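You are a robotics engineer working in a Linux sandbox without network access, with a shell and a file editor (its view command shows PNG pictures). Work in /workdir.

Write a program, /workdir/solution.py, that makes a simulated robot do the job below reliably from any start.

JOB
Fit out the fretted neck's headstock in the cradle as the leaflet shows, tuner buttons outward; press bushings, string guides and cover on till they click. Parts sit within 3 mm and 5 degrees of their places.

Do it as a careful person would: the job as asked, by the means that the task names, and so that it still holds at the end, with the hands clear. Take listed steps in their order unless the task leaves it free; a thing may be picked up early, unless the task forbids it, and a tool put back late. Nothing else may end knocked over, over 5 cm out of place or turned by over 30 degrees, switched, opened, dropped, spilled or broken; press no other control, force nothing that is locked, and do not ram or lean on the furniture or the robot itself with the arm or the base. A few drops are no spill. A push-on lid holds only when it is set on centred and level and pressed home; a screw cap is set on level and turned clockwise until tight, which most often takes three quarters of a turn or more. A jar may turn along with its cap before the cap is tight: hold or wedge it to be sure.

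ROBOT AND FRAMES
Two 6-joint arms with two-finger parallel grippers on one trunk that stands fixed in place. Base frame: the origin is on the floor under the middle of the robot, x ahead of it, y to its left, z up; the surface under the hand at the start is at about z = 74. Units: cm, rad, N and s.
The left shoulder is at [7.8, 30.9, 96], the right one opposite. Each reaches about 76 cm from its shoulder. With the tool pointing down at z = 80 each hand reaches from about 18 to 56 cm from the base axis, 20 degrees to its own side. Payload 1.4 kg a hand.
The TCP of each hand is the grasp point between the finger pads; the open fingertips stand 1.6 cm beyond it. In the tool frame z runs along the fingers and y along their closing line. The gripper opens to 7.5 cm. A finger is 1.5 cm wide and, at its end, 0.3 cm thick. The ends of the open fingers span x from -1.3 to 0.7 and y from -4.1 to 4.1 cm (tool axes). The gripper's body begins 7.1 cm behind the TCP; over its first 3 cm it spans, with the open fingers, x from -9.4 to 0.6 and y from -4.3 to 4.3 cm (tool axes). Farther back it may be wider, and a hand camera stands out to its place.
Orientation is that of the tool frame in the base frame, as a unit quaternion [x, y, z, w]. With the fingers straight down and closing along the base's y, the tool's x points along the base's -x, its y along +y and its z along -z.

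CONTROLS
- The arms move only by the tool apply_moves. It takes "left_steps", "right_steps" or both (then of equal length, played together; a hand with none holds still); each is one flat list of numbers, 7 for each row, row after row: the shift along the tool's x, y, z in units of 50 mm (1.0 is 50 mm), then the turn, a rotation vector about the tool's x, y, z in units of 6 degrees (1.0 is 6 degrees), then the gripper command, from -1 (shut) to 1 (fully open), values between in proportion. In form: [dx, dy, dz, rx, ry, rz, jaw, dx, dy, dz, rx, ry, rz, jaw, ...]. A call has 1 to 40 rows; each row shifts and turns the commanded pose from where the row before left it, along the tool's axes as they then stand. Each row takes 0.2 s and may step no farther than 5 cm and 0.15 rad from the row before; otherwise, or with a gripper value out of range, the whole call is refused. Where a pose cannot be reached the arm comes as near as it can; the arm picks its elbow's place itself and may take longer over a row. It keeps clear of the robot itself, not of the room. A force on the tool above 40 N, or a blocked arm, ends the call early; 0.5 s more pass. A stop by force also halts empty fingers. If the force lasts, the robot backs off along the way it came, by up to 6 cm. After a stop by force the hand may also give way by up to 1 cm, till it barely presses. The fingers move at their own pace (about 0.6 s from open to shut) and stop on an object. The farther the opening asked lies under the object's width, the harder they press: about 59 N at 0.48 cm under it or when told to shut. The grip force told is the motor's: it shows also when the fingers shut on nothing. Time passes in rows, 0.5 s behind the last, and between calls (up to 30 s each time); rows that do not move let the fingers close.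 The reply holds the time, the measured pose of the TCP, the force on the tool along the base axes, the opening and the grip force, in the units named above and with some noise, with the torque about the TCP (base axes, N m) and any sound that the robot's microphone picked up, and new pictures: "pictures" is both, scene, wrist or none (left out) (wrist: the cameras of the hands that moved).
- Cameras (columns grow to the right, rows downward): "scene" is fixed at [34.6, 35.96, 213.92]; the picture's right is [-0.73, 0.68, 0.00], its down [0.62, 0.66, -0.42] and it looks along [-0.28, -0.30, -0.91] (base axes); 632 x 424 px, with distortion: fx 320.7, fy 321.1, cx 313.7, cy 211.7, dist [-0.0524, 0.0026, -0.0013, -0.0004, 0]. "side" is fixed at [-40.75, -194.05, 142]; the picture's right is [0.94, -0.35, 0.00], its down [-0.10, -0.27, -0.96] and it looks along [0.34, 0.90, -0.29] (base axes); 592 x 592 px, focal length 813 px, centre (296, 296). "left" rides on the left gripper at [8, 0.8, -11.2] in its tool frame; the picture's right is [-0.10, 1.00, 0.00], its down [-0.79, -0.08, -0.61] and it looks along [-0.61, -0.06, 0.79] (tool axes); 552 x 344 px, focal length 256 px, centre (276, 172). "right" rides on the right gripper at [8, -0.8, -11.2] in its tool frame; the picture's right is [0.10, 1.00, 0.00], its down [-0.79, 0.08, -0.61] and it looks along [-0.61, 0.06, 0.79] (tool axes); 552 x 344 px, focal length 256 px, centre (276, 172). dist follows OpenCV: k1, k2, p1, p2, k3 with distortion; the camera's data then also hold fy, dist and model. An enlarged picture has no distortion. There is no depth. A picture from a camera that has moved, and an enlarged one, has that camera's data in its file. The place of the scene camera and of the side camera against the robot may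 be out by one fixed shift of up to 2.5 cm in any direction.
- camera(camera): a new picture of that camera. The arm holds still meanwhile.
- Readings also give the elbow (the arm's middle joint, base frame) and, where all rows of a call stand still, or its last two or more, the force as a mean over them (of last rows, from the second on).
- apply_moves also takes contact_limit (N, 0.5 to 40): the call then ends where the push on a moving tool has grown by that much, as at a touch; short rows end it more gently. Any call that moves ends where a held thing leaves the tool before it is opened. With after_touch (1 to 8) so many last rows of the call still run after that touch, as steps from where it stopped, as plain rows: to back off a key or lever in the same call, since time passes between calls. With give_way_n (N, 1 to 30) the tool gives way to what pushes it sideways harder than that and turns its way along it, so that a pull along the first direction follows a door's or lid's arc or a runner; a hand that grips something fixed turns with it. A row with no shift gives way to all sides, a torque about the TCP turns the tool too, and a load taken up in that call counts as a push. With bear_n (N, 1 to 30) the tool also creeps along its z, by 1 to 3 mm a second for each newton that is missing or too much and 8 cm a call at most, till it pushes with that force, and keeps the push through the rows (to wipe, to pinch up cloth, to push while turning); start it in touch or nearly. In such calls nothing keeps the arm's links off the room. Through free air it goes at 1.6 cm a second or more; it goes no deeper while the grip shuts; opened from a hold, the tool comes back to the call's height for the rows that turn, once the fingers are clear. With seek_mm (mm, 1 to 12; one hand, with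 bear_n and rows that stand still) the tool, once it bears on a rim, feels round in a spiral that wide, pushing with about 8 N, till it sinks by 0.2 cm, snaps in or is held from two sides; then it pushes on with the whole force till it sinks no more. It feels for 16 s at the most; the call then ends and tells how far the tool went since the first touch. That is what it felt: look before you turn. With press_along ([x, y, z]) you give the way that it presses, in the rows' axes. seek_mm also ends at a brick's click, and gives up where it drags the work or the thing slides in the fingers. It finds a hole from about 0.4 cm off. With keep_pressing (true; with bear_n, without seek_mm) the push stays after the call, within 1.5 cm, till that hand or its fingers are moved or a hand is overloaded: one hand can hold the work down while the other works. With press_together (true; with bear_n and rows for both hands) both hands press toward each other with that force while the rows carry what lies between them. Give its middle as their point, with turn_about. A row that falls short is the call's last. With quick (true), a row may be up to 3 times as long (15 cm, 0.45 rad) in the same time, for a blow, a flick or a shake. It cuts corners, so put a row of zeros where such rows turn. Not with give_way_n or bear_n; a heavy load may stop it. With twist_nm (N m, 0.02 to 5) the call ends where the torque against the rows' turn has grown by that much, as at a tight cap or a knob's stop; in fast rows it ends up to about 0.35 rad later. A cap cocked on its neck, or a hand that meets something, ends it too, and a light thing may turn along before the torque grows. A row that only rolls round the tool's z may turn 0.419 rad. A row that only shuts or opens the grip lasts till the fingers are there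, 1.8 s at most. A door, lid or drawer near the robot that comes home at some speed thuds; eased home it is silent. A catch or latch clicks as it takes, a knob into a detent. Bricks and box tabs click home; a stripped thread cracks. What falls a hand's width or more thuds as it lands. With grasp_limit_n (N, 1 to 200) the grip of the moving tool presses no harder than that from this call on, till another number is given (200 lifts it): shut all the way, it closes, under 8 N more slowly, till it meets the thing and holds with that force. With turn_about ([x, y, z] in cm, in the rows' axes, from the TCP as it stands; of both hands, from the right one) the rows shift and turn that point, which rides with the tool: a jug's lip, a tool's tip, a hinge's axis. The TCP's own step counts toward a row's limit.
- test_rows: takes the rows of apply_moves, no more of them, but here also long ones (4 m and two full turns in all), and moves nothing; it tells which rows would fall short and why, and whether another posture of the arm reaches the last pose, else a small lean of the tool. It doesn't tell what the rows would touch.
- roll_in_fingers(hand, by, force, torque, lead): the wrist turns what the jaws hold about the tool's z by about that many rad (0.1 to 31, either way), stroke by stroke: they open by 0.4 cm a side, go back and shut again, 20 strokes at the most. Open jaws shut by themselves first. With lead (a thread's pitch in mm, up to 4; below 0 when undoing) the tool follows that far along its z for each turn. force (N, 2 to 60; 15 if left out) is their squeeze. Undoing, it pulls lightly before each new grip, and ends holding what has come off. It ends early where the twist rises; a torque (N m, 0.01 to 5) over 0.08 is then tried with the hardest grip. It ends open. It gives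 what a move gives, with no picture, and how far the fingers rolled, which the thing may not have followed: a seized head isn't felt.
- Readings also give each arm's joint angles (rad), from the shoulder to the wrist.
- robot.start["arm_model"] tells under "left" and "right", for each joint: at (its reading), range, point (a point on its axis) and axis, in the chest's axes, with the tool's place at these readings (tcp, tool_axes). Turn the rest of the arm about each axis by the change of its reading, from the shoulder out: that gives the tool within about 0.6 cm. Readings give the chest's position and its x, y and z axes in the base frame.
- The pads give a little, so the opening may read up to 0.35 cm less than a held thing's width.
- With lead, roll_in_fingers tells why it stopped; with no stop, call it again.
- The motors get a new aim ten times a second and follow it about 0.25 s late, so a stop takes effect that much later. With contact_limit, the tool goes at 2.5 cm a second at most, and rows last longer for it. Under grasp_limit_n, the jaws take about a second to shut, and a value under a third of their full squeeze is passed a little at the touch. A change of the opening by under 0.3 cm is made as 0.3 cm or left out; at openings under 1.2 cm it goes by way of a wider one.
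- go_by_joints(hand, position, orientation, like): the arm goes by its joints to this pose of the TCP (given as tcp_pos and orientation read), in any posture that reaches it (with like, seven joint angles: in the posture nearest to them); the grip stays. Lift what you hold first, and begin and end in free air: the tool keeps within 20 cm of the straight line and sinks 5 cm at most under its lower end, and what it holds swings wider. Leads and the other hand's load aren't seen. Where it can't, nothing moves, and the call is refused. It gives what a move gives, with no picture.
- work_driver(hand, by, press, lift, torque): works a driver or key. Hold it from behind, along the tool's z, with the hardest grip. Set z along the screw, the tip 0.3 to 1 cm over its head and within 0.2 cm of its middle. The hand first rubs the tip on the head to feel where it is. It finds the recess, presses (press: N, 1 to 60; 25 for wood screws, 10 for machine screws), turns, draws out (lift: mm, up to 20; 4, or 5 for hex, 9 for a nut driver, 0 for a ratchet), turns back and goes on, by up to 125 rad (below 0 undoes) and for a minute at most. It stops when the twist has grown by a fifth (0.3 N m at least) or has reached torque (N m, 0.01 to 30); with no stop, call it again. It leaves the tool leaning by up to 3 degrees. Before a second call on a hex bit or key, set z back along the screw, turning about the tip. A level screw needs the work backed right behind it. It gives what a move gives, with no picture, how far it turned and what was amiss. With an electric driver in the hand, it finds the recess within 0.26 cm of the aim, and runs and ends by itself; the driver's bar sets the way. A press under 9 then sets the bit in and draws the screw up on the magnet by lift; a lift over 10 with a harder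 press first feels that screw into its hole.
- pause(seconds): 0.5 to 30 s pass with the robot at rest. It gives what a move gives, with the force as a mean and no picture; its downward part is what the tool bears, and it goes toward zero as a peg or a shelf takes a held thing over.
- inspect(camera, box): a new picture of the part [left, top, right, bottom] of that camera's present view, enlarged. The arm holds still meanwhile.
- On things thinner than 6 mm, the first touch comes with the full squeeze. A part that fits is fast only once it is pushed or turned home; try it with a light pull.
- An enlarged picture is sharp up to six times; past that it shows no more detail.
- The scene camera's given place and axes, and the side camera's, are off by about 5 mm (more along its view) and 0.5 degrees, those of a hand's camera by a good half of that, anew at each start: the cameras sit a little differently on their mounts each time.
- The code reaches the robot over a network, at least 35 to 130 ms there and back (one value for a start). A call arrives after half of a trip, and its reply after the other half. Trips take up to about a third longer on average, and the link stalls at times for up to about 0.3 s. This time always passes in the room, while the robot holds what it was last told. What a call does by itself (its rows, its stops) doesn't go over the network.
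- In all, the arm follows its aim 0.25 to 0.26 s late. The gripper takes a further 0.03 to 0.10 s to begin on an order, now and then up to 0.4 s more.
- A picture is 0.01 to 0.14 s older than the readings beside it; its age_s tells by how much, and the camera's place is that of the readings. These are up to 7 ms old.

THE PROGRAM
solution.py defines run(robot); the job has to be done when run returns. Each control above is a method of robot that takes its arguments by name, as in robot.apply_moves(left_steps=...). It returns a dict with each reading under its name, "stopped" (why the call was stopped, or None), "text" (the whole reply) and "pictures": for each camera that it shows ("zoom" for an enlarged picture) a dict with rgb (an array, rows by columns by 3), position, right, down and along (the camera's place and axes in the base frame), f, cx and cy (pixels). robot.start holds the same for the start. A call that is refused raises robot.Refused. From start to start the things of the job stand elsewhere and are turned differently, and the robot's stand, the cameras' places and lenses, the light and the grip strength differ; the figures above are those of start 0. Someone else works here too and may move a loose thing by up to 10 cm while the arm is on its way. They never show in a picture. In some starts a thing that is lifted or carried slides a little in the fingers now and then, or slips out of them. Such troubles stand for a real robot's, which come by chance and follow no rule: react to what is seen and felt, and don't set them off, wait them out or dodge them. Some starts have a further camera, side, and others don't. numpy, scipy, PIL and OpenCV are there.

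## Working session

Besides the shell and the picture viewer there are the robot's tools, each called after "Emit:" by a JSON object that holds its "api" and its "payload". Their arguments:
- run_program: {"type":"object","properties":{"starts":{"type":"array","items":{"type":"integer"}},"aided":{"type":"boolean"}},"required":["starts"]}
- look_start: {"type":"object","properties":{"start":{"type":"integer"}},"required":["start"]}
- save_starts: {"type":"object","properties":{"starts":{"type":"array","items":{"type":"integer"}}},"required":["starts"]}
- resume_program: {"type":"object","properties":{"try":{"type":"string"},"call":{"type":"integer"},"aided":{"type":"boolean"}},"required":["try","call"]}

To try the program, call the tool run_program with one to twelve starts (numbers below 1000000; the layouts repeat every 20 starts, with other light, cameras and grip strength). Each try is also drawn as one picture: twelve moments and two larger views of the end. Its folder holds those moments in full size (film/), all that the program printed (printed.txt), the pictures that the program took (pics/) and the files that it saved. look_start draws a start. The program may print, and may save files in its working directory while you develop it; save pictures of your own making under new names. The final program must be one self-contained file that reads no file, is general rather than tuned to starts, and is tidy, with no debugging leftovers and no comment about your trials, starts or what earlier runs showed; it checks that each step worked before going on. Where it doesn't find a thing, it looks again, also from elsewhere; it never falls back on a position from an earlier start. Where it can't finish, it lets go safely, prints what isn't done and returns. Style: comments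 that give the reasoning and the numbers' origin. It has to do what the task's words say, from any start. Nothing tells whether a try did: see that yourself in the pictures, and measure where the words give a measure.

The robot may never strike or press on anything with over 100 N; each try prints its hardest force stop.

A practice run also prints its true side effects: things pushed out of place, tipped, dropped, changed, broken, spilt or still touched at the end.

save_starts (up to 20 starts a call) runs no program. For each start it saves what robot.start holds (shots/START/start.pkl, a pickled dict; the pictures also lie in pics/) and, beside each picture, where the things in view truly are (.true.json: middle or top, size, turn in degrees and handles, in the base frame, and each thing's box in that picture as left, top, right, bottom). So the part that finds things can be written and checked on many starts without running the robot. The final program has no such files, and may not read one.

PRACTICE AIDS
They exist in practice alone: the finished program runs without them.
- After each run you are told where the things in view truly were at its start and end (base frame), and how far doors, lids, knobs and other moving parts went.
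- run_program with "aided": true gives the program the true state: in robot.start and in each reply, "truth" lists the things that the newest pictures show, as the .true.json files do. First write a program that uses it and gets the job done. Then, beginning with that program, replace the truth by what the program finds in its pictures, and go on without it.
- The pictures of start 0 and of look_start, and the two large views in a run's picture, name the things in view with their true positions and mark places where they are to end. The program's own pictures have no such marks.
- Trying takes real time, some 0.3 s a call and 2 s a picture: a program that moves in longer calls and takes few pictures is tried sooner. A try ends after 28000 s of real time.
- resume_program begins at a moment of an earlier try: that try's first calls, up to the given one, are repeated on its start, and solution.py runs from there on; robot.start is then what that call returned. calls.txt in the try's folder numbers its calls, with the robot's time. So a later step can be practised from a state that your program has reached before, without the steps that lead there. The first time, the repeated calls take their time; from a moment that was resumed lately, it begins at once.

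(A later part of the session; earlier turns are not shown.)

```bash
cd /workdir && cat src/5_scene.py
```

```text
# ------------------------------------------------------------------- what is known of the bench

class Belief:
    """The joint covariance of everything that is estimated; each member keeps its own mean."""

    def __init__(self):
        self.P, self.members = np.zeros((0, 0)), []

    def add(self, member, covariance):
        slot = slice(len(self.P), len(self.P) + len(covariance))
        self.P = np.pad(self.P, (0, len(covariance)))
        self.P[slot, slot] = covariance
        self.members.append(member)
        return slot

    def fade(self, slot, keep, sigma):
        self.P[slot] *= keep[:, None]
        self.P[:, slot] *= keep
        self.P[slot, slot] += np.diag((1 - keep ** 2) * sigma ** 2)

    def fuse(self, state, information, pull):
        """Iterated Kalman update.  state() gives the measurement's offset and its sensitivity."""
        done = np.zeros(len(self.P))
        for _ in range(3):
            offset, A = state()
            gain = self.P @ A.T @ np.linalg.inv(np.eye(6) + information @ A @ self.P @ A.T)
            change = gain @ (information @ (offset + A @ done) + pull) - done
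            for member in self.members:
                member.correct(change[member.slot])
            done += change
            if abs(A @ change).max() < 0.02:
                break
        self.P -= gain @ information @ A @ self.P
        self.P = (self.P + self.P.T) / 2


class Kind:
    """A sort of thing: its shape, point of balance and weight, how it can lie, and where fingers can take it.

    tilts: the turns (degrees about x and y) that lay it on a flat top, commonest first.
    turns: its symmetry about z; 0 if it is round.  support: the share of its edges that a picture must show."""

    def __init__(self, name, shape, balance=(0, 0, 0), tilts=(), holds=(), count=1, turns=1, weight=0.0, support=0.35):
        self.name, self.shape, self.balance, self.weight = name, shape, np.array(balance, float), weight
        self.holds, self.count, self.turns, self.support = holds, count, turns, support
        self.rests = [self.set_down(rot(np.r_[tilt, 0] * DEG)) for tilt in tilts]

    def set_down(self, R):
        """The pose with these axes that stands on z = 0, with the point of balance over the origin."""
        return pose(R, np.r_[-(R @ self.balance)[:2], -(self.shape.corners @ R[2]).min()])


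class Hold:
    """Where the pads meet a part: closing along one of its axes, or (axis None) any way across z."""

    def __init__(self, height, axis, width, depth, cost=0.0, along=0.0):
        self.point, self.width = np.array([along, 0, height]), width
        self.axis = None if axis is None else np.eye(3)['xyz'.index(axis)]
        self.depth, self.cost = depth, cost           # depth: how far the fingertips reach below the point


TUNER = Kind('machine head', tuner_shape(), (0, 0.45, 0.8), [(0, 0), (0, 90), (0, -90), (90, 0), (-138, 0)], count=6,
             holds=[Hold(2.9, None, 0.6, 0.7), Hold(0.65, 'x', 2.0, 0.35, cost=1.0)])
BUSHING = Kind('bushing', bushing_shape(), (0, 0, 0.82), [(0, 0), (0, 69), (0, 90), (0, 180)], count=6, turns=0,
               holds=[Hold(0.9, None, 1.5, 0.38), Hold(0.6, 'z', 1.2, 0.35, cost=2.0)])
# A guide mirrors what is round it, so that much of its outline never shows.
GUIDE = Kind('string guide', guide_shape(), (0, 0, 1.24), [(0, 90), (0, 69), (0, 180)], count=2, turns=0, support=0.22,
             holds=[Hold(1.3, None, 1.2, 0.35), Hold(0.86, 'z', 1.7, 0.35, cost=2.0)])
COVER = Kind('cover', cover_shape(), (0, 0, 0.8), [(0, 0), (180, 0), (90, 0)], turns=2,
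             holds=[Hold(0.92, 'y', 1.9, 0.33), Hold(0.92, 'x', 3.4, 0.33, cost=0.5), Hold(0.6, 'z', 1.2, 0.35, cost=1.0)])
NUT = Kind('nut', nut_shape(), (0, 0, 0.57), [(0, 0), (0, 90), (0, 180)], turns=2,
           holds=[Hold(0.85, 'x', 0.6, 0.25), Hold(0.85, 'y', 4.3, 0.25, cost=1.0), Hold(0.57, 'z', 1.15, 0.2, cost=0.5)])
PARTS = [TUNER, BUSHING, GUIDE, COVER, NUT]
CRADLE, BLOCK = Kind('cradle', cradle_shape()), Kind('block', block_shape())
NECK = Kind('neck', neck_shape(), (-26.3, 0, 1.4), weight=4.0, holds=[Hold(1.7, 'y', 4.75, 1.1, along=-26.3)])


def scatter(T, middle, sigmas):
    """Covariance of a thing's twist, from sigmas along and about the axes of the frame that T is given in."""
    A = adjoint(pose(T[:3, :3].T, middle))
    return (A * np.square(sigmas)) @ A.T


def doubt(T, middle, sideways, height, tilt, turn):
    return scatter(T, middle, [sideways, sideways, height, tilt, tilt, turn])


class Thing:
    """A thing on the bench, in a hand or fitted to another thing; T is in its holder's frame, if it has one."""

    def __init__(self, belief, kind, T, covariance):
        self.belief, self.kind, self.shape = belief, kind, kind.shape
        self.slot = belief.add(self, covariance)
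        self.hold = None
        self.put(T, covariance)

    def put(self, T, covariance, holder=None):
        self.T, self.holder = T, holder
        self.belief.P[self.slot] = self.belief.P[:, self.slot] = 0
        self.loosen(covariance)

    def loosen(self, covariance):
        if not self.kind.turns:                       # spin about a round thing's axis means nothing
            covariance = covariance * np.outer(*[np.arange(6) < 5] * 2)
        self.belief.P[self.slot, self.slot] += covariance

    def correct(self, change):
        self.T = self.T @ twist(change)

    @property
    def pose(self):
        return self.holder.pose @ self.T if self.holder else self.T

    @property
    def place(self):
        return apply(self.pose, self.kind.balance)

    def sensitivity(self):
        J = self.holder.sensitivity() if self.holder else np.zeros((6, len(self.belief.P)))
        J[:, self.slot] = adjoint(self.pose)
        return J


class Fingers:
    """A hand's two fingers, as something to be measured in a picture."""

    def __init__(self, arm):
        self.holder, self.sensitivity = arm, arm.sensitivity
        pair = arm.fingers(np.eye(4))
        self.shape = Shape([Solid(apply(T, s.corners)) for shape, T in pair for s in shape.solids],
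                           [apply(T, shape.corners[shape.creases]) for shape, T in pair])
        self.kind = Kind('fingers', self.shape)

    @property
    def pose(self):
        return self.holder.tool


class Scene:
    """The arms, the things found so far, and the means to look at them and to move among them."""

    def __init__(self, robot):
        self.robot, self.belief = robot, Belief()
        self.arms = [Arm(robot, side, self.belief) for side in ('left', 'right')]
        self.cradle = self.block = self.neck = None
        self.parts = []

    @property
    def things(self):
        return [t for t in (self.cradle, self.block, self.neck) if t] + self.parts

    def other(self, arm):
        return self.arms[arm is self.arms[0]]

    def floor(self, point):
        """Height of the top that a loose part at this place lies on."""
        height = BENCH_Z
        for thing in filter(None, (self.cradle, self.block, self.neck)):
            x, y, _ = apply(inv(thing.pose), point)
            if thing.kind is BLOCK and abs(x) < BLOCK_HALF_X and abs(y) < BLOCK_HALF_Y:
                height = max(height, BENCH_Z + BLOCK_TOP)
            if thing.kind is CRADLE and -BOARD_LENGTH < x - BOARD_END < 0 and abs(y) < BOARD_HALF:
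                height = max(height, BENCH_Z + (PLATE_TOP if PLATE_BACK < x < PLATE_FRONT else BOARD_TOP))
            if thing.kind is NECK and thing.holder not in self.arms and thing.shape.solids[0].distance(np.array([[x, y, 0.5]]))[0] < 0:
                height = max(height, thing.pose[2, 3] + HEAD_TOP)
        return height

    # --- looking

    def picture(self, arm, point, radius):
        """An enlarged picture that shows at least this radius round the point."""
        size, f, centre = arm.optics
        X = apply(inv(arm.camera), point)
        half = size / 2 * np.clip(2 * radius * f / max(X[2], 1) / size[1], 1 / 6, 1)
        middle = np.clip(X[:2] / max(X[2], 1) * f + centre, half, size - half)
        if half[0] > 0.48 * size[0]:
            picture = self.robot.camera(camera=arm.side)['pictures'][arm.side]
        else:
            picture = self.robot.inspect(camera=arm.side, box=np.r_[middle - half, middle + half].tolist())['pictures']['zoom']
        arm.read_picture(picture)
        view = View(picture)
        view.arm = arm
        return view

    def screens(self, view, thing=None):
        """What may stand between the camera and a thing."""
        back, found = inv(view.arm.camera), []
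        for other in self.things:
            if other is not thing:
                found.append((other.shape, other.pose, 0.02 if other in self.parts else -0.04))
        for arm in self.arms:
            if not (isinstance(thing, Fingers) and thing.holder is arm):
                near = arm is view.arm or arm is getattr(thing, 'holder', None)
                found += [(shape, T, 0.05 if near else 0.15) for shape, T in arm.fingers()]
            found.append((GRIPPER if arm is view.arm else HAND_BODY, arm.tool, 0.0))
        kept = []
        for shape, T, margin in found:
            X = apply(back @ T, shape.middle)
            beside = abs(view.project(X) - view.size / 2) - view.size / 2
            if X[2] < 2 * shape.radius or beside.max() < 2 * shape.radius * view.f / X[2]:
                kept.append((shape, back @ T, margin))
        return kept

    def relation(self, view, thing):
        """A thing's pose in the camera's frame, and how its twist there depends on the filter's numbers."""
        A = adjoint(inv(thing.pose)) @ (thing.sensitivity() - view.arm.sensitivity(camera=True))
        return inv(view.arm.camera) @ thing.pose, A

    def fit(self, view, thing):
        T, A = self.relation(view, thing)
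        return Fit(view, thing.shape, T, A @ self.belief.P @ A.T, self.screens(view, thing))

    def shown(self, view, shape, T, skip=None):
        """The share of a shape that lies within the picture with nothing before it."""
        points = apply(inv(view.arm.camera) @ T, shape.skin[::3])
        seen = view.inside(view.project(points))
        for other, P, margin in self.screens(view, skip):
            back = inv(P)
            for solid in other.solids:
                seen &= ~solid.hides(apply(back, points), back[:3, 3], min(margin, 0) - 0.1)
        return seen.mean()

    def accept(self, view, thing, fit):
        def state():
            T, A = self.relation(view, thing)
            return untwist(inv(T) @ fit.T), A
        soften = np.linalg.inv(np.eye(6) + fit.information @ fit.slack)
        self.belief.fuse(state, soften @ fit.information, soften @ fit.pull)

    def measure(self, view, thing):
        """Updates the filter from a thing's edges.  None if it is out of view, else whether it was there."""
        fit = self.fit(view, thing)
        if fit.count < 20:
            return None
        if fit.support < thing.kind.support or fit.surprise > 6:
            return False
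        self.accept(view, thing, fit)
        return True

    # --- keeping clear

    def room(self, arm, T, width, skip=(), limit=1.2, planning=False):
        """Least room round the hand at T, negative in a collision.  Plans leave out its load and the other arm."""
        centres, radii = arm.balls(T)
        bodies = arm.fingers(T, width) + [(HAND_BODY, T)]
        spare = 0.0 if planning else 0.7              # the trunk's and the room's own allowances serve on the way
        if not planning:
            others, other_radii = self.other(arm).balls(self.other(arm).tool)
            limit = min(limit, (norm(centres[:, None] - others, axis=2) - radii[:, None] - other_radii).min() - 0.5)
            bodies += [(arm.held.shape, T @ arm.held.T)] if arm.held else []
        for low, high in TRUNK:
            near = centres[[10, 12]]
            limit = min(limit, (norm(near - np.clip(near, low, high), axis=1) - TRUNK_GAPS).min() + spare)
        obstacles = [(t.shape, t.pose) for t in self.things if t.holder is not arm and t not in skip]
        if self.cradle:
            local = apply(inv(self.cradle.T), centres[:7])
            limit = min(limit, *((solid.distance(local) - radii[:7] + 0.5 + spare).min() for solid in ROOM.solids))
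            limit = min(gap(shape, P, ROOM, self.cradle.T, limit - spare) + spare for shape, P in bodies)
        for shape, P in bodies:
            limit = min(limit, apply(P, shape.corners)[:, 2].min() - BENCH_Z + 0.15)
            for obstacle in obstacles:
                if limit < -0.5:
                    return limit
                limit = gap(shape, P, *obstacle, limit)
        return limit

    def route(self, arm, goal):
        """Legs (lists of poses) that bring the hand to the goal clear of everything, or None."""
        start = arm.tool
        ends = [(P[:2, 3], min(0.5, self.room(arm, P, arm.width)) - 0.1) for P in (start, goal)]

        def clear(P):                                 # 1.2 cm on the way, less only right by a tight end
            return self.room(arm, P, arm.width) >= min(1.2, *(room + 0.5 * norm(P[:2, 3] - end) for end, room in ends))
        top = max(start[2, 3], goal[2, 3])
        ways = [[]] + [[raised(P, top + h - P[2, 3]) for P in (start, goal)] for h in (0, 1.5, 3.5, 7, 13)]
        ways += [[raised(start, h), raised(goal, h)] for h in (4, 8)]
        ways += [[raised(start, a), self.ready(arm), raised(goal, b)] for a, b in ((8, 8), (8, 0), (0, 8), (3, 3), (0, 0))]
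        for stops in ways:
            stops = [start, *stops, goal]
            legs = [arm.straight(a, b) for a, b in zip(stops, stops[1:]) if abs(a - b).max() > 0.01]
            poses = [P for leg in legs for P in leg]
            if not poses:
                return []
            if np.isfinite(arm.strain(poses, margin=0.01)).all() and all(map(clear, poses)):
                if arm.allows([arm.joints_for(P) for P in poses[::-2][::-1]]):
                    return legs
        return None

    def ready(self, arm, outward=0.0):
        """A pose high in front of the shoulder, swung away from the other arm by that angle."""
        heading = outward * np.sign(arm.foot[1])
        return pose(tool_axes(heading, 10 * DEG), np.r_[arm.foot[:2], 97] + 27 * np.array([np.cos(heading), np.sin(heading), 0]))

    def park(self, arm):
        """Swings an arm out to its own side, away from the work."""
        goal = self.ready(arm, 40 * DEG)
        if norm(arm.tool[:3, 3] - goal[:3, 3]) > 5:
            self.travel(arm, goal, make_way=False)

    def travel(self, arm, goal, within=0.6, make_way=True):
        legs = self.route(arm, goal)
        if legs is None and make_way and self.other(arm).held is None:
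            self.park(self.other(arm))
            legs = self.route(arm, goal)
        if legs is None:
            raise Setback(f'no clear way for the {arm.side} arm')
        self.take(arm, legs)
        if norm(arm.tool[:3, 3] - goal[:3, 3]) > within:
            arm.move(goal, within=within)

    def take(self, arm, legs):
        pace = 1.0 if arm.held is None else 0.3 if arm.held is self.neck else 0.7
        for leg in legs:
            arm.follow([arm.joints_for(P) for P in leg], pace)

    def viewpoints(self, arm, point, distances, pitches=range(-25, 56, 10), yaws=range(-80, 81, 16)):
        """Tool poses from which the point shows above the fingers, and what each costs the arm."""
        sight = arm.lens[:3, :3] @ unit(np.array([0, -0.42, 1]))
        heading = bearing(point - arm.foot)
        axes = [tool_axes(heading + y * DEG, p * DEG) for y in yaws for p in pitches]
        poses = np.array([pose(R, point - R @ (arm.lens[:3, 3] + d * sight)) for R in axes for d in distances])
        return poses, arm.strain(poses) + np.where(poses[:, 2, 3] < BENCH_Z + 7, np.inf, 0)

    def go_best(self, choices, make_way=True):
        """Goes to the cheapest of (arm, poses, costs) that is clear and can be reached; returns that arm."""
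        ranked = sorted(((c, i, j) for i, (_, _, costs) in enumerate(choices) for j, c in enumerate(costs) if np.isfinite(c)))
        for attempt in range(2):
            tried = 0
            for _, i, j in ranked[:150]:
                arm, goal = choices[i][0], choices[i][1][j]
                if tried < 4 and self.room(arm, goal, arm.width) > 1.1:
                    tried += 1
                    if (legs := self.route(arm, goal)) is not None:
                        self.take(arm, legs)
                        return arm
            for arm, _, _ in choices:
                if attempt == 0 and make_way and self.other(arm).held is None:
                    self.park(self.other(arm))
        raise Setback('no place to look from')

    def look_at(self, point, radius, arms, distance=28.0, slope=30 * DEG, heading=None, make_way=True):
        """A picture of the point from about that distance, angle off the vertical and heading."""
        choices = []
        for arm in arms:
            poses, costs = self.viewpoints(arm, point, distance * np.array([0.85, 1, 1.2, 1.45]))
            rays = point - (poses @ arm.lens)[:, :3, 3]
            costs = costs + 4 * abs(np.arccos(-rays[:, 2] / norm(rays, axis=1)) - slope)
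            costs += 2 * abs(np.log(norm(rays, axis=1) / distance)) + 0.01 * norm(poses[:, :3, 3] - arm.tool[:3, 3], axis=1)
            if heading is not None:
                costs += 1 - np.cos(bearing(rays.T) - heading)
            choices.append((arm, poses, costs))
        return self.picture(self.go_best(choices, make_way), point, radius)

    def in_sight(self, arm, point):
        """Whether a point shows well within a hand's picture, above its fingers."""
        x, y, z = apply(inv(arm.camera), point)
        return 12 < z < 50 and abs(x) < 0.8 * z and -0.55 * z < y < -0.05 * z

    def watching(self, arm, point, radius):
        """A picture of the point, from where the hand is if that will do."""
        if self.in_sight(arm, point):
            return self.picture(arm, point, radius)
        return self.look_at(point, radius, [arm], 32, 40 * DEG, make_way=False)
```

```bash
cd /workdir && cat src/8_plan.py
```

```text
# --------------------------------------------------------------------------------- planning

class Seat:
    """Where a part belongs: T in the frame of its base.

    travel: how far above this the part first engages.  entry: how deep it must be in to be let go.
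    marks: the points of the part that have to be lined up, and within: how closely."""

    def __init__(self, kind, base, T, travel, entry, marks=((0, 0),), within=0.035, clicks=False):
        self.kind, self.base, self.T, self.travel, self.entry = kind, base, T, travel, entry
        self.marks, self.within, self.clicks = level(marks, 0), within, clicks
        self.part, self.clicked, self.done = None, False, False

    @property
    def pose(self):
        return self.base.pose @ self.T

    def miss(self, part):
        """How far the part is off: sideways, in height, in tilt and in turn."""
        T = inv(self.pose) @ part.pose
        turn = abs(np.angle(np.exp(1j * self.kind.turns * bearing(T[:, 0])))) / max(self.kind.turns, 1)
        return norm(T[:2, 3]), T[2, 3], angle(T[:3, 2], UP), turn


def alike(kind, T):
    """The poses that look the same as T.  A round part that lies keeps its y axis level."""
    count = kind.turns or (24 if abs(T[2, 2]) > 0.99 else 2)
    return [T @ at(0, 0, 0, 2 * np.pi * i / count) for i in range(count)]


def closings(P, hold):
    """Headings of the tool at which the pads close level on this hold of a part at P."""
    if hold.axis is None and abs(P[2, 2]) > 0.9:
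        return np.arange(24) * 15 * DEG
    axis = unit(np.cross(UP, P[:3, 2]) if hold.axis is None else P[:3, :3] @ hold.axis)
    return bearing(axis) + np.array([-90, 90] if abs(axis[2]) < 0.45 else []) * DEG


def tip_corner(R):
    """The lowest point of the fingertips, between the fingers, in the tool's frame."""
    return np.array([np.interp(R[2, 0], (-0.08, 0.08), (TIP_FRONT, TIP_BACK)), 0, TIP_Z])


def grasp(kind, P, hold, yaw, pitch):
    """The tool's pose for this hold.  Leaning fingers take the part near their lowest corner."""
    R, point = tool_axes(yaw, pitch), apply(P, hold.point)
    depth = min(hold.depth, point[2] - apply(P, kind.shape.corners)[:, 2].min() - 0.08)
    corner = tip_corner(R)
    x = (TIP_FRONT + TIP_BACK) / 2 + 0.3 * np.clip(pitch / (35 * DEG), -1, 1)
    return pose(R, point - R @ [x, 0, TIP_Z + (depth - R[2, 0] * (x - corner[0])) / R[2, 2]])


def canonical(kind, hold, G):
    """The tool's pose in a part's frame; a round part is spun so that the closing line is along y."""
    return G if kind.turns else at(0, 0, 0, np.pi / 2 - bearing(G[:, 1 if hold.axis is None else 0])) @ G


Way = collections.namedtuple('Way', 'cost part arm hold yaw pitch opening goal')


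class Planner:
    """Chooses the arm, the grasp and the goal for a part, by way of the bench if it must be taken anew."""

    REGRASP = 4.0                                     # on the scale of Arm.strain, where 1 is a slightly awkward pose

    def __init__(self, scene):
        self.scene, self.rooms = scene, {}
        self.random, self.whim = np.random.default_rng(0), 0.0

    @staticmethod
    def awkwardness(arm, poses):
        """Upright fingers are best: past 35 degrees the camera comes close to the bench and sees little."""
        lean = np.arccos(np.clip(-poses[..., 2, 2], -1, 1))
        cost = arm.strain(poses) + 1.8 * lean ** 2 + 25 * np.maximum(lean - 36 * DEG, 0) + 8 * abs(poses[..., 2, 1])
        return np.where(lean < 56 * DEG, cost, np.inf)

    def crowding(self, arm, T, width, part, P=None):
        """A cost for little room round the fingers; the part counts only if it lies at P."""
        key = (arm.side, round(width, 2), P is None, T.round(2).tobytes())
        if key not in self.rooms:
            room = self.scene.room(arm, T, width, skip=[part], limit=0.45, planning=True)
            for shape, F in arm.fingers(T, width) if P is not None else []:
                room = gap(shape, F, part.shape, P, room)
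            self.rooms[key] = 8 * (0.45 - room) if room > 0.02 else np.inf
        return self.rooms[key]

    def grasps(self, kind, P):
        """All (hold, yaw, pitch) for a part at P, the tool's poses, and these in the part's frame."""
        choices = [(hold, yaw, pitch * DEG) for hold in kind.holds for yaw in closings(P, hold) for pitch in range(-40, 46, 5)]
        tools = np.array([grasp(kind, P, *choice) for choice in choices]).reshape(-1, 4, 4)
        relative = np.array([canonical(kind, choice[0], inv(P) @ T) for choice, T in zip(choices, tools)]).reshape(-1, 4, 4)
        return choices, tools, relative

    def cheapest(self, part, P, goals, extra=0.0):
        """The best clear way from P to one of the goal poses (where the part is let go), or None."""
        choices, tools, relative = self.grasps(part.kind, P)
        if not choices:
            return None
        ends, holding = np.array(goals) @ relative[:, None], np.array([choice[0].cost for choice in choices])
        holding += self.whim * self.random.random(len(choices))
        costs = np.array([(self.awkwardness(arm, tools) + holding)[:, None] + self.awkwardness(arm, ends) + extra
                          for arm in self.scene.arms])
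        best, found = Way(np.inf, *[None] * 7), 0
        for a, i, j in zip(*np.unravel_index(np.argsort(costs, axis=None), costs.shape)):
            if costs[a, i, j] >= best.cost or found > 30:
                break
            arm, hold = self.scene.arms[a], choices[i][0]
            cost, opening = min((self.crowding(arm, tools[i], hold.width + play, part, P), hold.width + play) for play in (1.0, 0.5))
            if cost < np.inf:
                cost += costs[a, i, j] + self.crowding(arm, ends[i, j], hold.width + 0.6, part) / 2
                found += cost < np.inf
                if cost < best.cost:
                    best = Way(cost, part, arm, *choices[i], opening, j)
        return best if best.cost < np.inf else None

    def free_places(self, part):
        """A few points on the open bench that both arms reach, far from everything else."""
        scene = self.scene
        grid = np.mgrid[BENCH_X[0]:BENCH_X[1] - 5:1.5, BOARD_HALF + 4:BENCH_Y[1] - 5:1.5].reshape(2, -1).T
        points = apply(scene.cradle.T, level(grid, 0))
        points = points[np.max([norm(points[:, :2] - arm.foot[:2], axis=1) for arm in scene.arms], 0) < 62]
        room = np.full(len(points), 7.0)
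        for thing in scene.things:
            if thing is not part:
                local = apply(inv(thing.pose), points + UP)
                room = np.min([room] + [solid.distance(local) for solid in thing.shape.solids], 0)
        score = room - 0.08 * np.max([norm(points[:, :2] - arm.foot[:2], axis=1) for arm in scene.arms], 0)
        score[room < part.shape.radius + 1] = -np.inf
        places = []
        while len(places) < 4 and score.max() > -np.inf:
            places.append(points[score.argmax()])
            score[norm(points - places[-1], axis=1) < 7] = -np.inf
        return places

    def stopovers(self, part):
        """Poses on the open bench (rests x spots) that the part can be laid down in."""
        spots = np.array([at(*place, yaw * DEG) for place in self.free_places(part) for yaw in range(0, 360, 20)])
        if not len(spots):
            raise Setback('no room on the bench')
        return spots @ np.array(part.kind.rests or [part.kind.set_down(np.eye(3))])[:, None]

    def seat_goals(self, seats):
        """(seat, pose in its base's frame) for all that a part may take, and the poses at which it can be let go."""
        goals = [(seat, T) for seat in seats for T in alike(seat.kind, seat.T)]
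        return goals, [raised(seat.base.pose @ T, seat.travel - seat.entry) for seat, T in goals]

    def plan(self, parts, seats):
        """The next move as a Way whose goal is (seat, pose), or (None, pose) for a stop on the bench."""
        self.rooms = {}
        goals, poses = self.seat_goals(seats)
        direct = min(filter(None, (self.cheapest(part, part.pose, poses) for part in parts)), key=lambda way: way.cost, default=None)
        ways = [direct._replace(goal=goals[direct.goal])] if direct else []
        if parts[0].kind.rests and not (direct and direct.cost < self.REGRASP + 4):
            ways += filter(None, (self.detour(part, poses) for part in parts))
        if not ways:
            raise Setback(f'no grasp for a {parts[0].kind.name}')
        return min(ways, key=lambda way: way.cost)

    def detour(self, part, finals):
        """The best way to a pose on the bench from which the part can then go to its seat."""
        kind, stops, onward = part.kind, self.stopovers(part), []
        for rank, poses in enumerate(stops):
            choices, tools, relative = self.grasps(kind, poses[0])
            tools = (poses @ inv(poses[0]))[:, None] @ tools
            costs = [self.awkwardness(arm, tools) + self.awkwardness(arm, np.array(finals) @ relative[:, None]).min(1)
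                     + [choice[0].cost for choice in choices] for arm in self.scene.arms]
            # A stop with no way on is still a step toward one that has.
            onward += list(np.minimum(np.min(costs, axis=(0, 2)), 20) + 0.2 * rank)
        stops, onward = stops.reshape(-1, 4, 4), np.array(onward)
        goals = np.concatenate([stops] if kind.turns == 1 else [stops, stops @ at(0, 0, 0, np.pi)])
        for _ in range(6):
            way = self.cheapest(part, part.pose, goals, self.REGRASP + np.resize(onward, len(goals)))
            if way is None:
                return None
            i = way.goal % len(stops)
            further = self.cheapest(part, stops[i], finals)
            actual = min(further.cost if further else np.inf, 20)
            surprise, onward[i] = actual - onward[i], actual
            if surprise < 4:
                break
        return way._replace(cost=way.cost + surprise, goal=(None, goals[way.goal]))

    def placing(self, arm, poses):
        """Which of these poses the part in the hand is best let go at."""
        self.rooms = {}
        tools = np.array(poses) @ inv(arm.held.T)
        costs = self.awkwardness(arm, tools)
        for i in np.argsort(costs)[:40]:
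            costs[i] += self.crowding(arm, tools[i], arm.width + 0.6, arm.held) / 2 - 100
        if costs.min() > 0:
            raise Setback(f'the {arm.held.kind.name} cannot be set down as it is held')
        return costs.argmin()

    def pressing(self, part, point, opening, favourite):
        """An arm and the tool's axes for bearing down with the fingertips on this point."""
        self.rooms = {}
        axes = [tool_axes(yaw * DEG, pitch * DEG) for yaw in range(-120, 121, 10) for pitch in range(5, 46, 5)]
        tools = np.array([pose(R, point - R @ tip_corner(R)) for R in axes])
        best = (np.inf,)
        for arm in self.scene.arms:
            costs = self.awkwardness(arm, tools) + self.whim * self.random.random(len(tools))
            costs += 0.5 * np.array([norm(unrot(R.T @ arm.tool[:3, :3])) for R in axes]) if arm is favourite else 2.5
            for i in np.argsort(costs)[:25]:
                if costs[i] < best[0]:
                    best = min(best, (costs[i] + self.crowding(arm, raised(tools[i], 0.2), opening, part), arm.side, i))
        if best[0] == np.inf:
            raise Setback(f'no way to press on the {part.kind.name}')
        return self.scene.arms[best[1] == 'right'], axes[best[2]]
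```

```bash
cd /workdir && cat src/9a_hands.py src/9b_job.py
```

```text
# --------------------------------------------------------------------------------- handling

def slip(part, shift, turn):
    """Covariance for a held part that has slid between the pads, which keep it from moving across them."""
    turn = turn * min(1, 5 / part.shape.radius)
    spin = np.diag([0, 0, 0, 0, 0, turn ** 2 * (part.hold.axis is None)])         # held by a round post, it can roll
    return scatter(part.T, part.hold.point, [shift, shift / 5, shift, turn / 3, turn, turn / 3]) + spin


def rise(part, T):
    """How far a part's top stands above the fingertips when the tool is at T."""
    return apply(part.pose, part.shape.corners)[:, 2].max() - apply(T, tip_corner(T))[2]


class Hands:
    """Takes parts up, sets them down, and fits and presses them under the eyes of both cameras."""

    def __init__(self, scene, survey, planner):
        self.scene, self.survey, self.planner = scene, survey, planner

    # --- taking and leaving

    def pick(self, way):
        scene, arm, part, hold = self.scene, way.arm, way.part, way.hold

        def target():
            yaws = closings(part.pose, hold)
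            if not len(yaws):
                raise Setback(f'the {part.kind.name} lies otherwise than it seemed')
            return grasp(part.kind, part.pose, hold, yaws[np.cos(yaws - way.yaw).argmax()], way.pitch)
        arm.grip(way.opening)
        scene.travel(arm, raised(target(), rise(part, target()) + 3))
        self.survey.confirm(arm, part, closely=True)
        arm.move(raised(target(), rise(part, target()) + 0.4), within=0.2)
        self.survey.confirm(arm, part)
        arm.move(target(), free=False)
        for _ in range(3):
            self.survey.confirm(arm, part)
            pads = apply(inv(target()) @ part.pose, [hold.point])
            miss = (apply(target(), pads) - apply(arm.tool, pads))[0]
            if abs(miss[2]) < 0.07 and norm(miss[:2]) < 0.13:
                break
            arm.creep(lambda: arm.correction(target(), pads), pads, 0.08)
        arm.grip(0)
        if not hold.width - 0.55 < arm.width < hold.width + 0.35:
            arm.grip(way.opening)
            raise Setback(f'the fingers missed the {part.kind.name}', part.place)
        # The pads have centred the part and squared it up.
        T = inv(arm.tool) @ part.pose
        axis, onto = (T[:3, 2], [1, 0, 1]) if hold.axis is None else (T[:3, :3] @ hold.axis, [0, 1, 0])
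        R = swing(axis, axis * onto) @ T[:3, :3]
        T = inv(canonical(part.kind, hold, inv(pose(R, apply(T, hold.point) * [1, 0, 1] - R @ hold.point))))
        part.hold, arm.held = hold, part
        part.put(T, np.zeros((6, 6)), arm)
        part.loosen(slip(part, 0.15, 5 * DEG))
        arm.move(raised(arm.tool, 1.5), pace=0.5, free=False)
        self.check_held(arm)

    def check_held(self, arm, view=None):
        """Measures how the part sits in the fingers, allowing for it to have slid there."""
        scene, part = self.scene, arm.held
        if view is None and part is scene.neck:
            view = scene.watching(scene.other(arm), apply(part.pose, UP), 10)
        view = view or scene.picture(arm, part.place, part.shape.radius + 1)
        for shift, turn in ((0.015, 0.4 * DEG), (0.15, 5 * DEG), (0.4, 15 * DEG)):
            part.loosen(slip(part, shift, turn))
            if scene.measure(view, part) is not False:
                return
        raise Setback(f'the {part.kind.name} is not in the fingers as it was', part.place)

    def let_go(self, arm, base=None):
        """Opens the fingers just enough, and lifts them clear of the part."""
        part, arm.held = arm.held, None
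        T = inv(base.pose) @ part.pose if base else part.pose
        part.put(T, doubt(T, np.zeros(3), 0.1, 0.15, *[4 * DEG / max(part.shape.radius, 2)] * 2), base)
        arm.grip(arm.width + 0.9)
        arm.move(raised(arm.tool, rise(part, arm.tool) + 1.5), pace=0.7, free=False)

    def put_down(self, arm, P):
        """Sets the held part on the bench at P."""
        part = arm.held
        self.scene.travel(arm, raised(P, 2.0) @ inv(part.T), within=0.3)
        self.check_held(arm)
        arm.move(raised(P, 0.35) @ inv(part.T), pace=0.5, within=0.2)
        arm.push(arm.toward(raised(arm.tool, P[2, 3] - part.pose[2, 3] - 0.25)), 0.5, apply(part.T, part.kind.balance))
        P = pose(P[:3, :3], np.r_[part.pose[:2, 3], P[2, 3]])
        self.let_go(arm)
        part.put(P, doubt(P, part.kind.balance, 0.3, 0.04, 2 * DEG, 5 * DEG))

    # --- fitting

    def watch(self, worker, marks):
        """Brings the other hand's camera to where it sees these points from a new side."""
        scene, point = self.scene, marks.mean(0)
        arm = scene.other(worker)
        poses, costs = scene.viewpoints(arm, point, (25, 30, 36, 43), range(-25, 66, 10))
        poses, costs = np.concatenate([poses, [arm.tool]]), np.r_[0.5 * costs + 1, 0 if scene.in_sight(arm, point) else np.inf]
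        eyes = (poses @ arm.lens)[:, :3, 3]
        distance = norm(point - eyes, axis=1)
        rays = (point - eyes) / distance[:, None]
        parallax = np.arccos(abs(rays @ unit(point - worker.camera[:3, 3])))
        costs += 6 * np.maximum(60 * DEG - parallax, 0) + 3 * abs(np.arccos(-rays[:, 2]) - 55 * DEG) + 0.08 * distance
        screens = worker.fingers() + [(HAND_BODY, worker.tool), (ROOM, scene.cradle.T)]
        screens += [(t.shape, t.pose) for t in scene.parts if t is not worker.held and 1 < norm((t.place - point)[:2]) < 9]
        for mark in marks:
            hidden = np.zeros(len(eyes), bool)
            for shape, T in screens:
                local, eye = apply(inv(T), eyes), apply(inv(T), mark)
                for solid in shape.solids:
                    hidden |= solid.hides(local, eye, -0.05)
            costs += 6 * hidden / len(marks)
        scene.go_best([(arm, poses, costs)], make_way=False)

    def observe(self, worker, seat, part, both=True):
        """The cameras measure the part against its seat.  Returns how many of them saw it there."""
        scene, count = self.scene, 0
        if part is worker.held:
            part.loosen(slip(part, 0.04, 2 * DEG))
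        for arm in (worker, scene.other(worker))[:1 + both]:
            middle, radius = (apply(seat.pose, seat.travel * UP) + apply(part.pose, UP)) / 2, max(2.6, part.shape.radius + 0.5)
            if part is scene.neck:
                middle, radius = (part.place, 12) if arm is worker else (middle, 6.5)
            view = scene.picture(arm, middle, radius)
            if scene.measure(view, seat.base) is False:
                arm.arrive(arm.q, jolt=1.0)
                scene.measure(view, seat.base)
            for other in scene.parts:
                if other is not part and other.holder and norm((other.place - middle)[:2]) < radius - 1:
                    scene.measure(view, other)
            if part is arm.held or part is worker.held is scene.neck:
                self.check_held(worker, view)
                count += 1
            else:
                count += bool(scene.measure(view, part))
        return count

    def aim(self, arm, target, marks, within, look):
        """Lines the tool up so that the shoulder alone, turning on, takes it to target().

        The joints stick and slip by millimetres; with one joint moving, that can't put the tool off sideways."""
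        def wanted():
            change = arm.correction(target(), marks())
            slope = -arm.motion(marks())[:, 2, 1].mean()
            change[1] -= np.clip(change[1], 0.1 / slope, 0.7 / slope)
            return change
        for attempt in range(5):
            look()
            if not arm.creep(wanted, marks(), within * (1 + 0.25 * attempt)):
                return

    def insert(self, arm, seat, goal):
        """Brings the held part into its seat and lets it go; goal is its pose on the seat's base."""
        scene, part = self.scene, arm.held
        marks = lambda: apply(part.T, seat.marks)
        above = lambda height: raised(seat.base.pose @ goal, height) @ inv(part.T)
        depth = lambda: seat.travel - seat.miss(part)[1]

        def push(change, force, wiggle):
            arm.push(change, force, marks().mean(0), wiggle)
            self.observe(arm, seat, part)
        scene.travel(arm, above(seat.travel + 1.3), within=0.4)
        self.watch(arm, apply(part.pose, ring(min(part.shape.radius, 3) / 2, 0.3, sides=8)))
        self.observe(arm, seat, part)
        for attempt in range(4):
            arm.move(above(seat.travel + 0.35), pace=0.5, within=0.2)
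            self.aim(arm, lambda: above(seat.travel - 0.03), marks, seat.within, lambda: self.observe(arm, seat, part))
            for wiggle in (0, 0.008, 0.016):
                if depth() < 0.15:
                    push(arm.correction(above(seat.travel - 0.3), marks()) * [0, 1, 0, 0, 0, 0], 2.0, wiggle)
            if depth() >= 0.15:
                break
            arm.move(raised(arm.tool, 0.7), pace=0.5, free=False)
        else:
            raise Setback(f'the {part.kind.name} did not go in')
        wiggle = 0.0
        while depth() < seat.entry - 0.06 and wiggle < 0.02:
            before = depth()
            push(arm.toward(above(max(seat.travel - before - 0.9, -0.1))), 4.0, wiggle)
            wiggle += 0.008 * (depth() < before + 0.1)
        self.let_go(arm, seat.base)
        seat.part = part

    def press(self, seat, favourite):
        """Bears down on a part that stands in its seat, harder and harder, till it clicks.  Returns the arm."""
        scene, part = self.scene, seat.part
        top = part.shape.corners[:, 2].max() * UP
        opening = 2 * POST_RADIUS + 0.25 if part.kind is BUSHING else 0.0          # astride the post
        arm, R = self.planner.pressing(part, apply(seat.pose, top), opening, favourite)
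        corner = tip_corner(R)
        above = lambda height: pose(R, apply(part.pose, top) + height * UP - R @ corner)
        post = max(seat.travel - seat.miss(part)[1] - top[2], 0.0)
        arm.grip(opening)
        scene.travel(arm, above(post + 1.2), within=0.4)
        self.watch(arm, apply(part.pose, ring(0.6, top[2] - 0.3, sides=8)))

        def look():
            scene.measure(scene.picture(arm, apply(arm.tool, corner), 2.6), Fingers(arm))
            self.observe(arm, seat, part, both=False)
        self.observe(arm, seat, part)
        arm.move(above(post + 0.35), pace=0.5, within=0.2)
        self.aim(arm, lambda: above(post), lambda: [corner], 0.06, look)
        arm.push(arm.correction(above(post - 0.2), [corner]) * [0, 1, 0, 0, 0, 0], 1.0, corner)
        arm.push(arm.toward(raised(arm.tool, apply(part.pose, top)[2] - apply(arm.tool, corner)[2] - 0.3)), 2.0, corner)
        arm.heard = ''
        for force in (8, 14, 20, 26, 32):
            arm.bear(force, corner)
            if 'click' in arm.heard:
                break
        arm.relax()
        seat.clicked = 'click' in arm.heard
        T = raised(part.T, -seat.miss(part)[1] * (1 if seat.clicked else 0.5))
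        part.put(T, doubt(T, part.kind.balance, 0.05, 0.08 if seat.clicked else 0.3, 2 * DEG, 2 * DEG), seat.base)
        arm.move(raised(arm.tool, 3), pace=0.7, free=False)
        return arm


# ---------------------------------------------------------------------------------- the job

class Job:
    """The leaflet's steps, in its order."""

    ORDER = [TUNER, NECK, BUSHING, GUIDE, COVER, NUT]

    def __init__(self, robot):
        self.scene = Scene(robot)
        self.survey, self.planner = Survey(self.scene), Planner(self.scene)
        self.hands = Hands(self.scene, self.survey, self.planner)
        self.seats, self.worker = [], self.scene.arms[0]

    def prepare(self):
        scene, survey = self.scene, self.survey
        survey.find_fixtures()
        survey.calibrate()
        survey.search(lambda: False)
        cradle, neck = scene.cradle, scene.neck
        pocket, posts = PLATE_TOP - BOARD_TOP, POST_TOP - TUNER_HEIGHT
        corners = oblong(span(0, TUNER_HALF), span(0, TUNER_HALF), 0)[:, :2]
        # A machine head's button points along its y, so that the far row is turned by half a turn.
        self.seats = [Seat(TUNER, cradle, at(x, y, BOARD_TOP, np.pi * (y < 0)), pocket, pocket, corners, 0.05) for x, y in POSTS]
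        self.seats.append(Seat(NECK, cradle, at(0, 0, BOARD_TOP + TUNER_HEIGHT), posts, posts, POSTS + [(SADDLE_FRONT, 0)], 0.07))
        self.seats += [Seat(BUSHING, neck, at(x, y, HEAD_TOP - SLEEVE_TOP), posts - HEAD_TOP + SLEEVE_TOP, 1.0, clicks=True)
                       for x, y in POSTS]
        self.seats += [Seat(GUIDE, neck, at(GUIDE_X, y, HEAD_TOP - PIN_TOP), PIN_TOP, 0.45, clicks=True) for y in span(0, GUIDE_Y)]
        self.seats.append(Seat(COVER, neck, at(RECESS_X, 0, HEAD_TOP - TAB_TOP), TAB_TOP, 0.4,
                               [(x, 0) for x in span(0, TAB_HALF_X)], clicks=True))
        slot = FRETBOARD_TOP - SLOT_FLOOR
        self.seats.append(Seat(NUT, neck, at(SLOT_X, 0, SLOT_FLOOR), slot, slot, [(0, y) for y in span(0, NUT_HALF_Y)]))

    def loose(self, kind):
        return [thing for thing in self.scene.things if thing.kind is kind and thing.holder is None]

    def complete(self, kind):
        """Fills all the seats of one kind, trying again after setbacks."""
        seats = [seat for seat in self.seats if seat.kind is kind]
        for _ in range(5 * len(seats) + 10):
            left = [seat for seat in seats if not seat.done]
            if not left:
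                return
            try:
                self.advance(kind, left)
                self.planner.whim = 0.0
            except (Setback, self.scene.robot.Refused) as setback:
                print('Trying again:', setback)
                self.planner.whim += 1.0
                self.recover(getattr(setback, 'place', None))
        raise Setback(f'the {kind.name} step failed again and again')

    def advance(self, kind, seats):
        """One move: presses a part that waits for it, or brings a part to its seat or a step nearer."""
        hands, planner = self.hands, self.planner
        for seat in seats:
            if seat.part:
                if seat.clicks:
                    self.worker = hands.press(seat, self.worker)
                return self.check(seat)
        if not self.survey.search(lambda: self.loose(kind)):
            raise Setback(f'no {kind.name} is to be seen')
        way = planner.plan(self.loose(kind), seats)
        arm = self.worker = way.arm
        hands.pick(way)
        seat, goal = way.goal
        if seat is None:
            return hands.put_down(arm, goal)
        goals, poses = planner.seat_goals(seats)
        seat, goal = goals[planner.placing(arm, poses)]
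        hands.insert(arm, seat, goal)
        self.check(seat)

    def check(self, seat):
        """Looks whether the part is home; if it is not even in its seat, it counts as loose again."""
        part = seat.part
        seen = self.hands.observe(self.worker, seat, part)
        sideways, height, tilt, turn = seat.miss(part)
        # The job allows 3 mm and 5 degrees; a part that is truly home is well within that.
        if seen and sideways < 0.22 and abs(height) < 0.15 and max(tilt, turn) < 4 * DEG and (seat.clicked or not seat.clicks):
            seat.done = True
        elif not (seen and seat.clicks and sideways < 0.25 and height < seat.travel - 0.1 and tilt < 15 * DEG):
            seat.part = None
            part.put(part.pose, doubt(part.pose, part.kind.balance, 0.3, 0.1, 2 * DEG, 2 * DEG))
            if not seen and part is not self.scene.neck:
                self.scene.parts.remove(part)
            raise Setback(f'the {part.kind.name} is not in its seat', part.place)

    def recover(self, place):
        """Frees both hands, and looks again at the place where something was amiss."""
        scene = self.scene
        for arm in scene.arms:
            arm.relax()
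            if arm.held and arm.width < arm.held.hold.width - 0.55:
                place = arm.held.place
                if arm.held is not scene.neck:
                    scene.parts.remove(arm.held)
                arm.held.put(arm.held.pose, np.zeros((6, 6)))
                arm.held = None
            if arm.tool[2, 3] < BENCH_Z + 9:
                arm.move(raised(arm.tool, 2.5), pace=0.5, free=False)
            if arm.held:
                stops = self.planner.stopovers(arm.held).reshape(-1, 4, 4)
                self.hands.put_down(arm, stops[self.planner.placing(arm, stops)])
        if place is not None:
            self.survey.scan(scene.look_at(np.r_[place[:2], BENCH_Z + 1], 12, scene.arms, 34, 20 * DEG))


def run(robot):
    job = Job(robot)
    job.prepare()
    for kind in job.ORDER:
        job.complete(kind)
```

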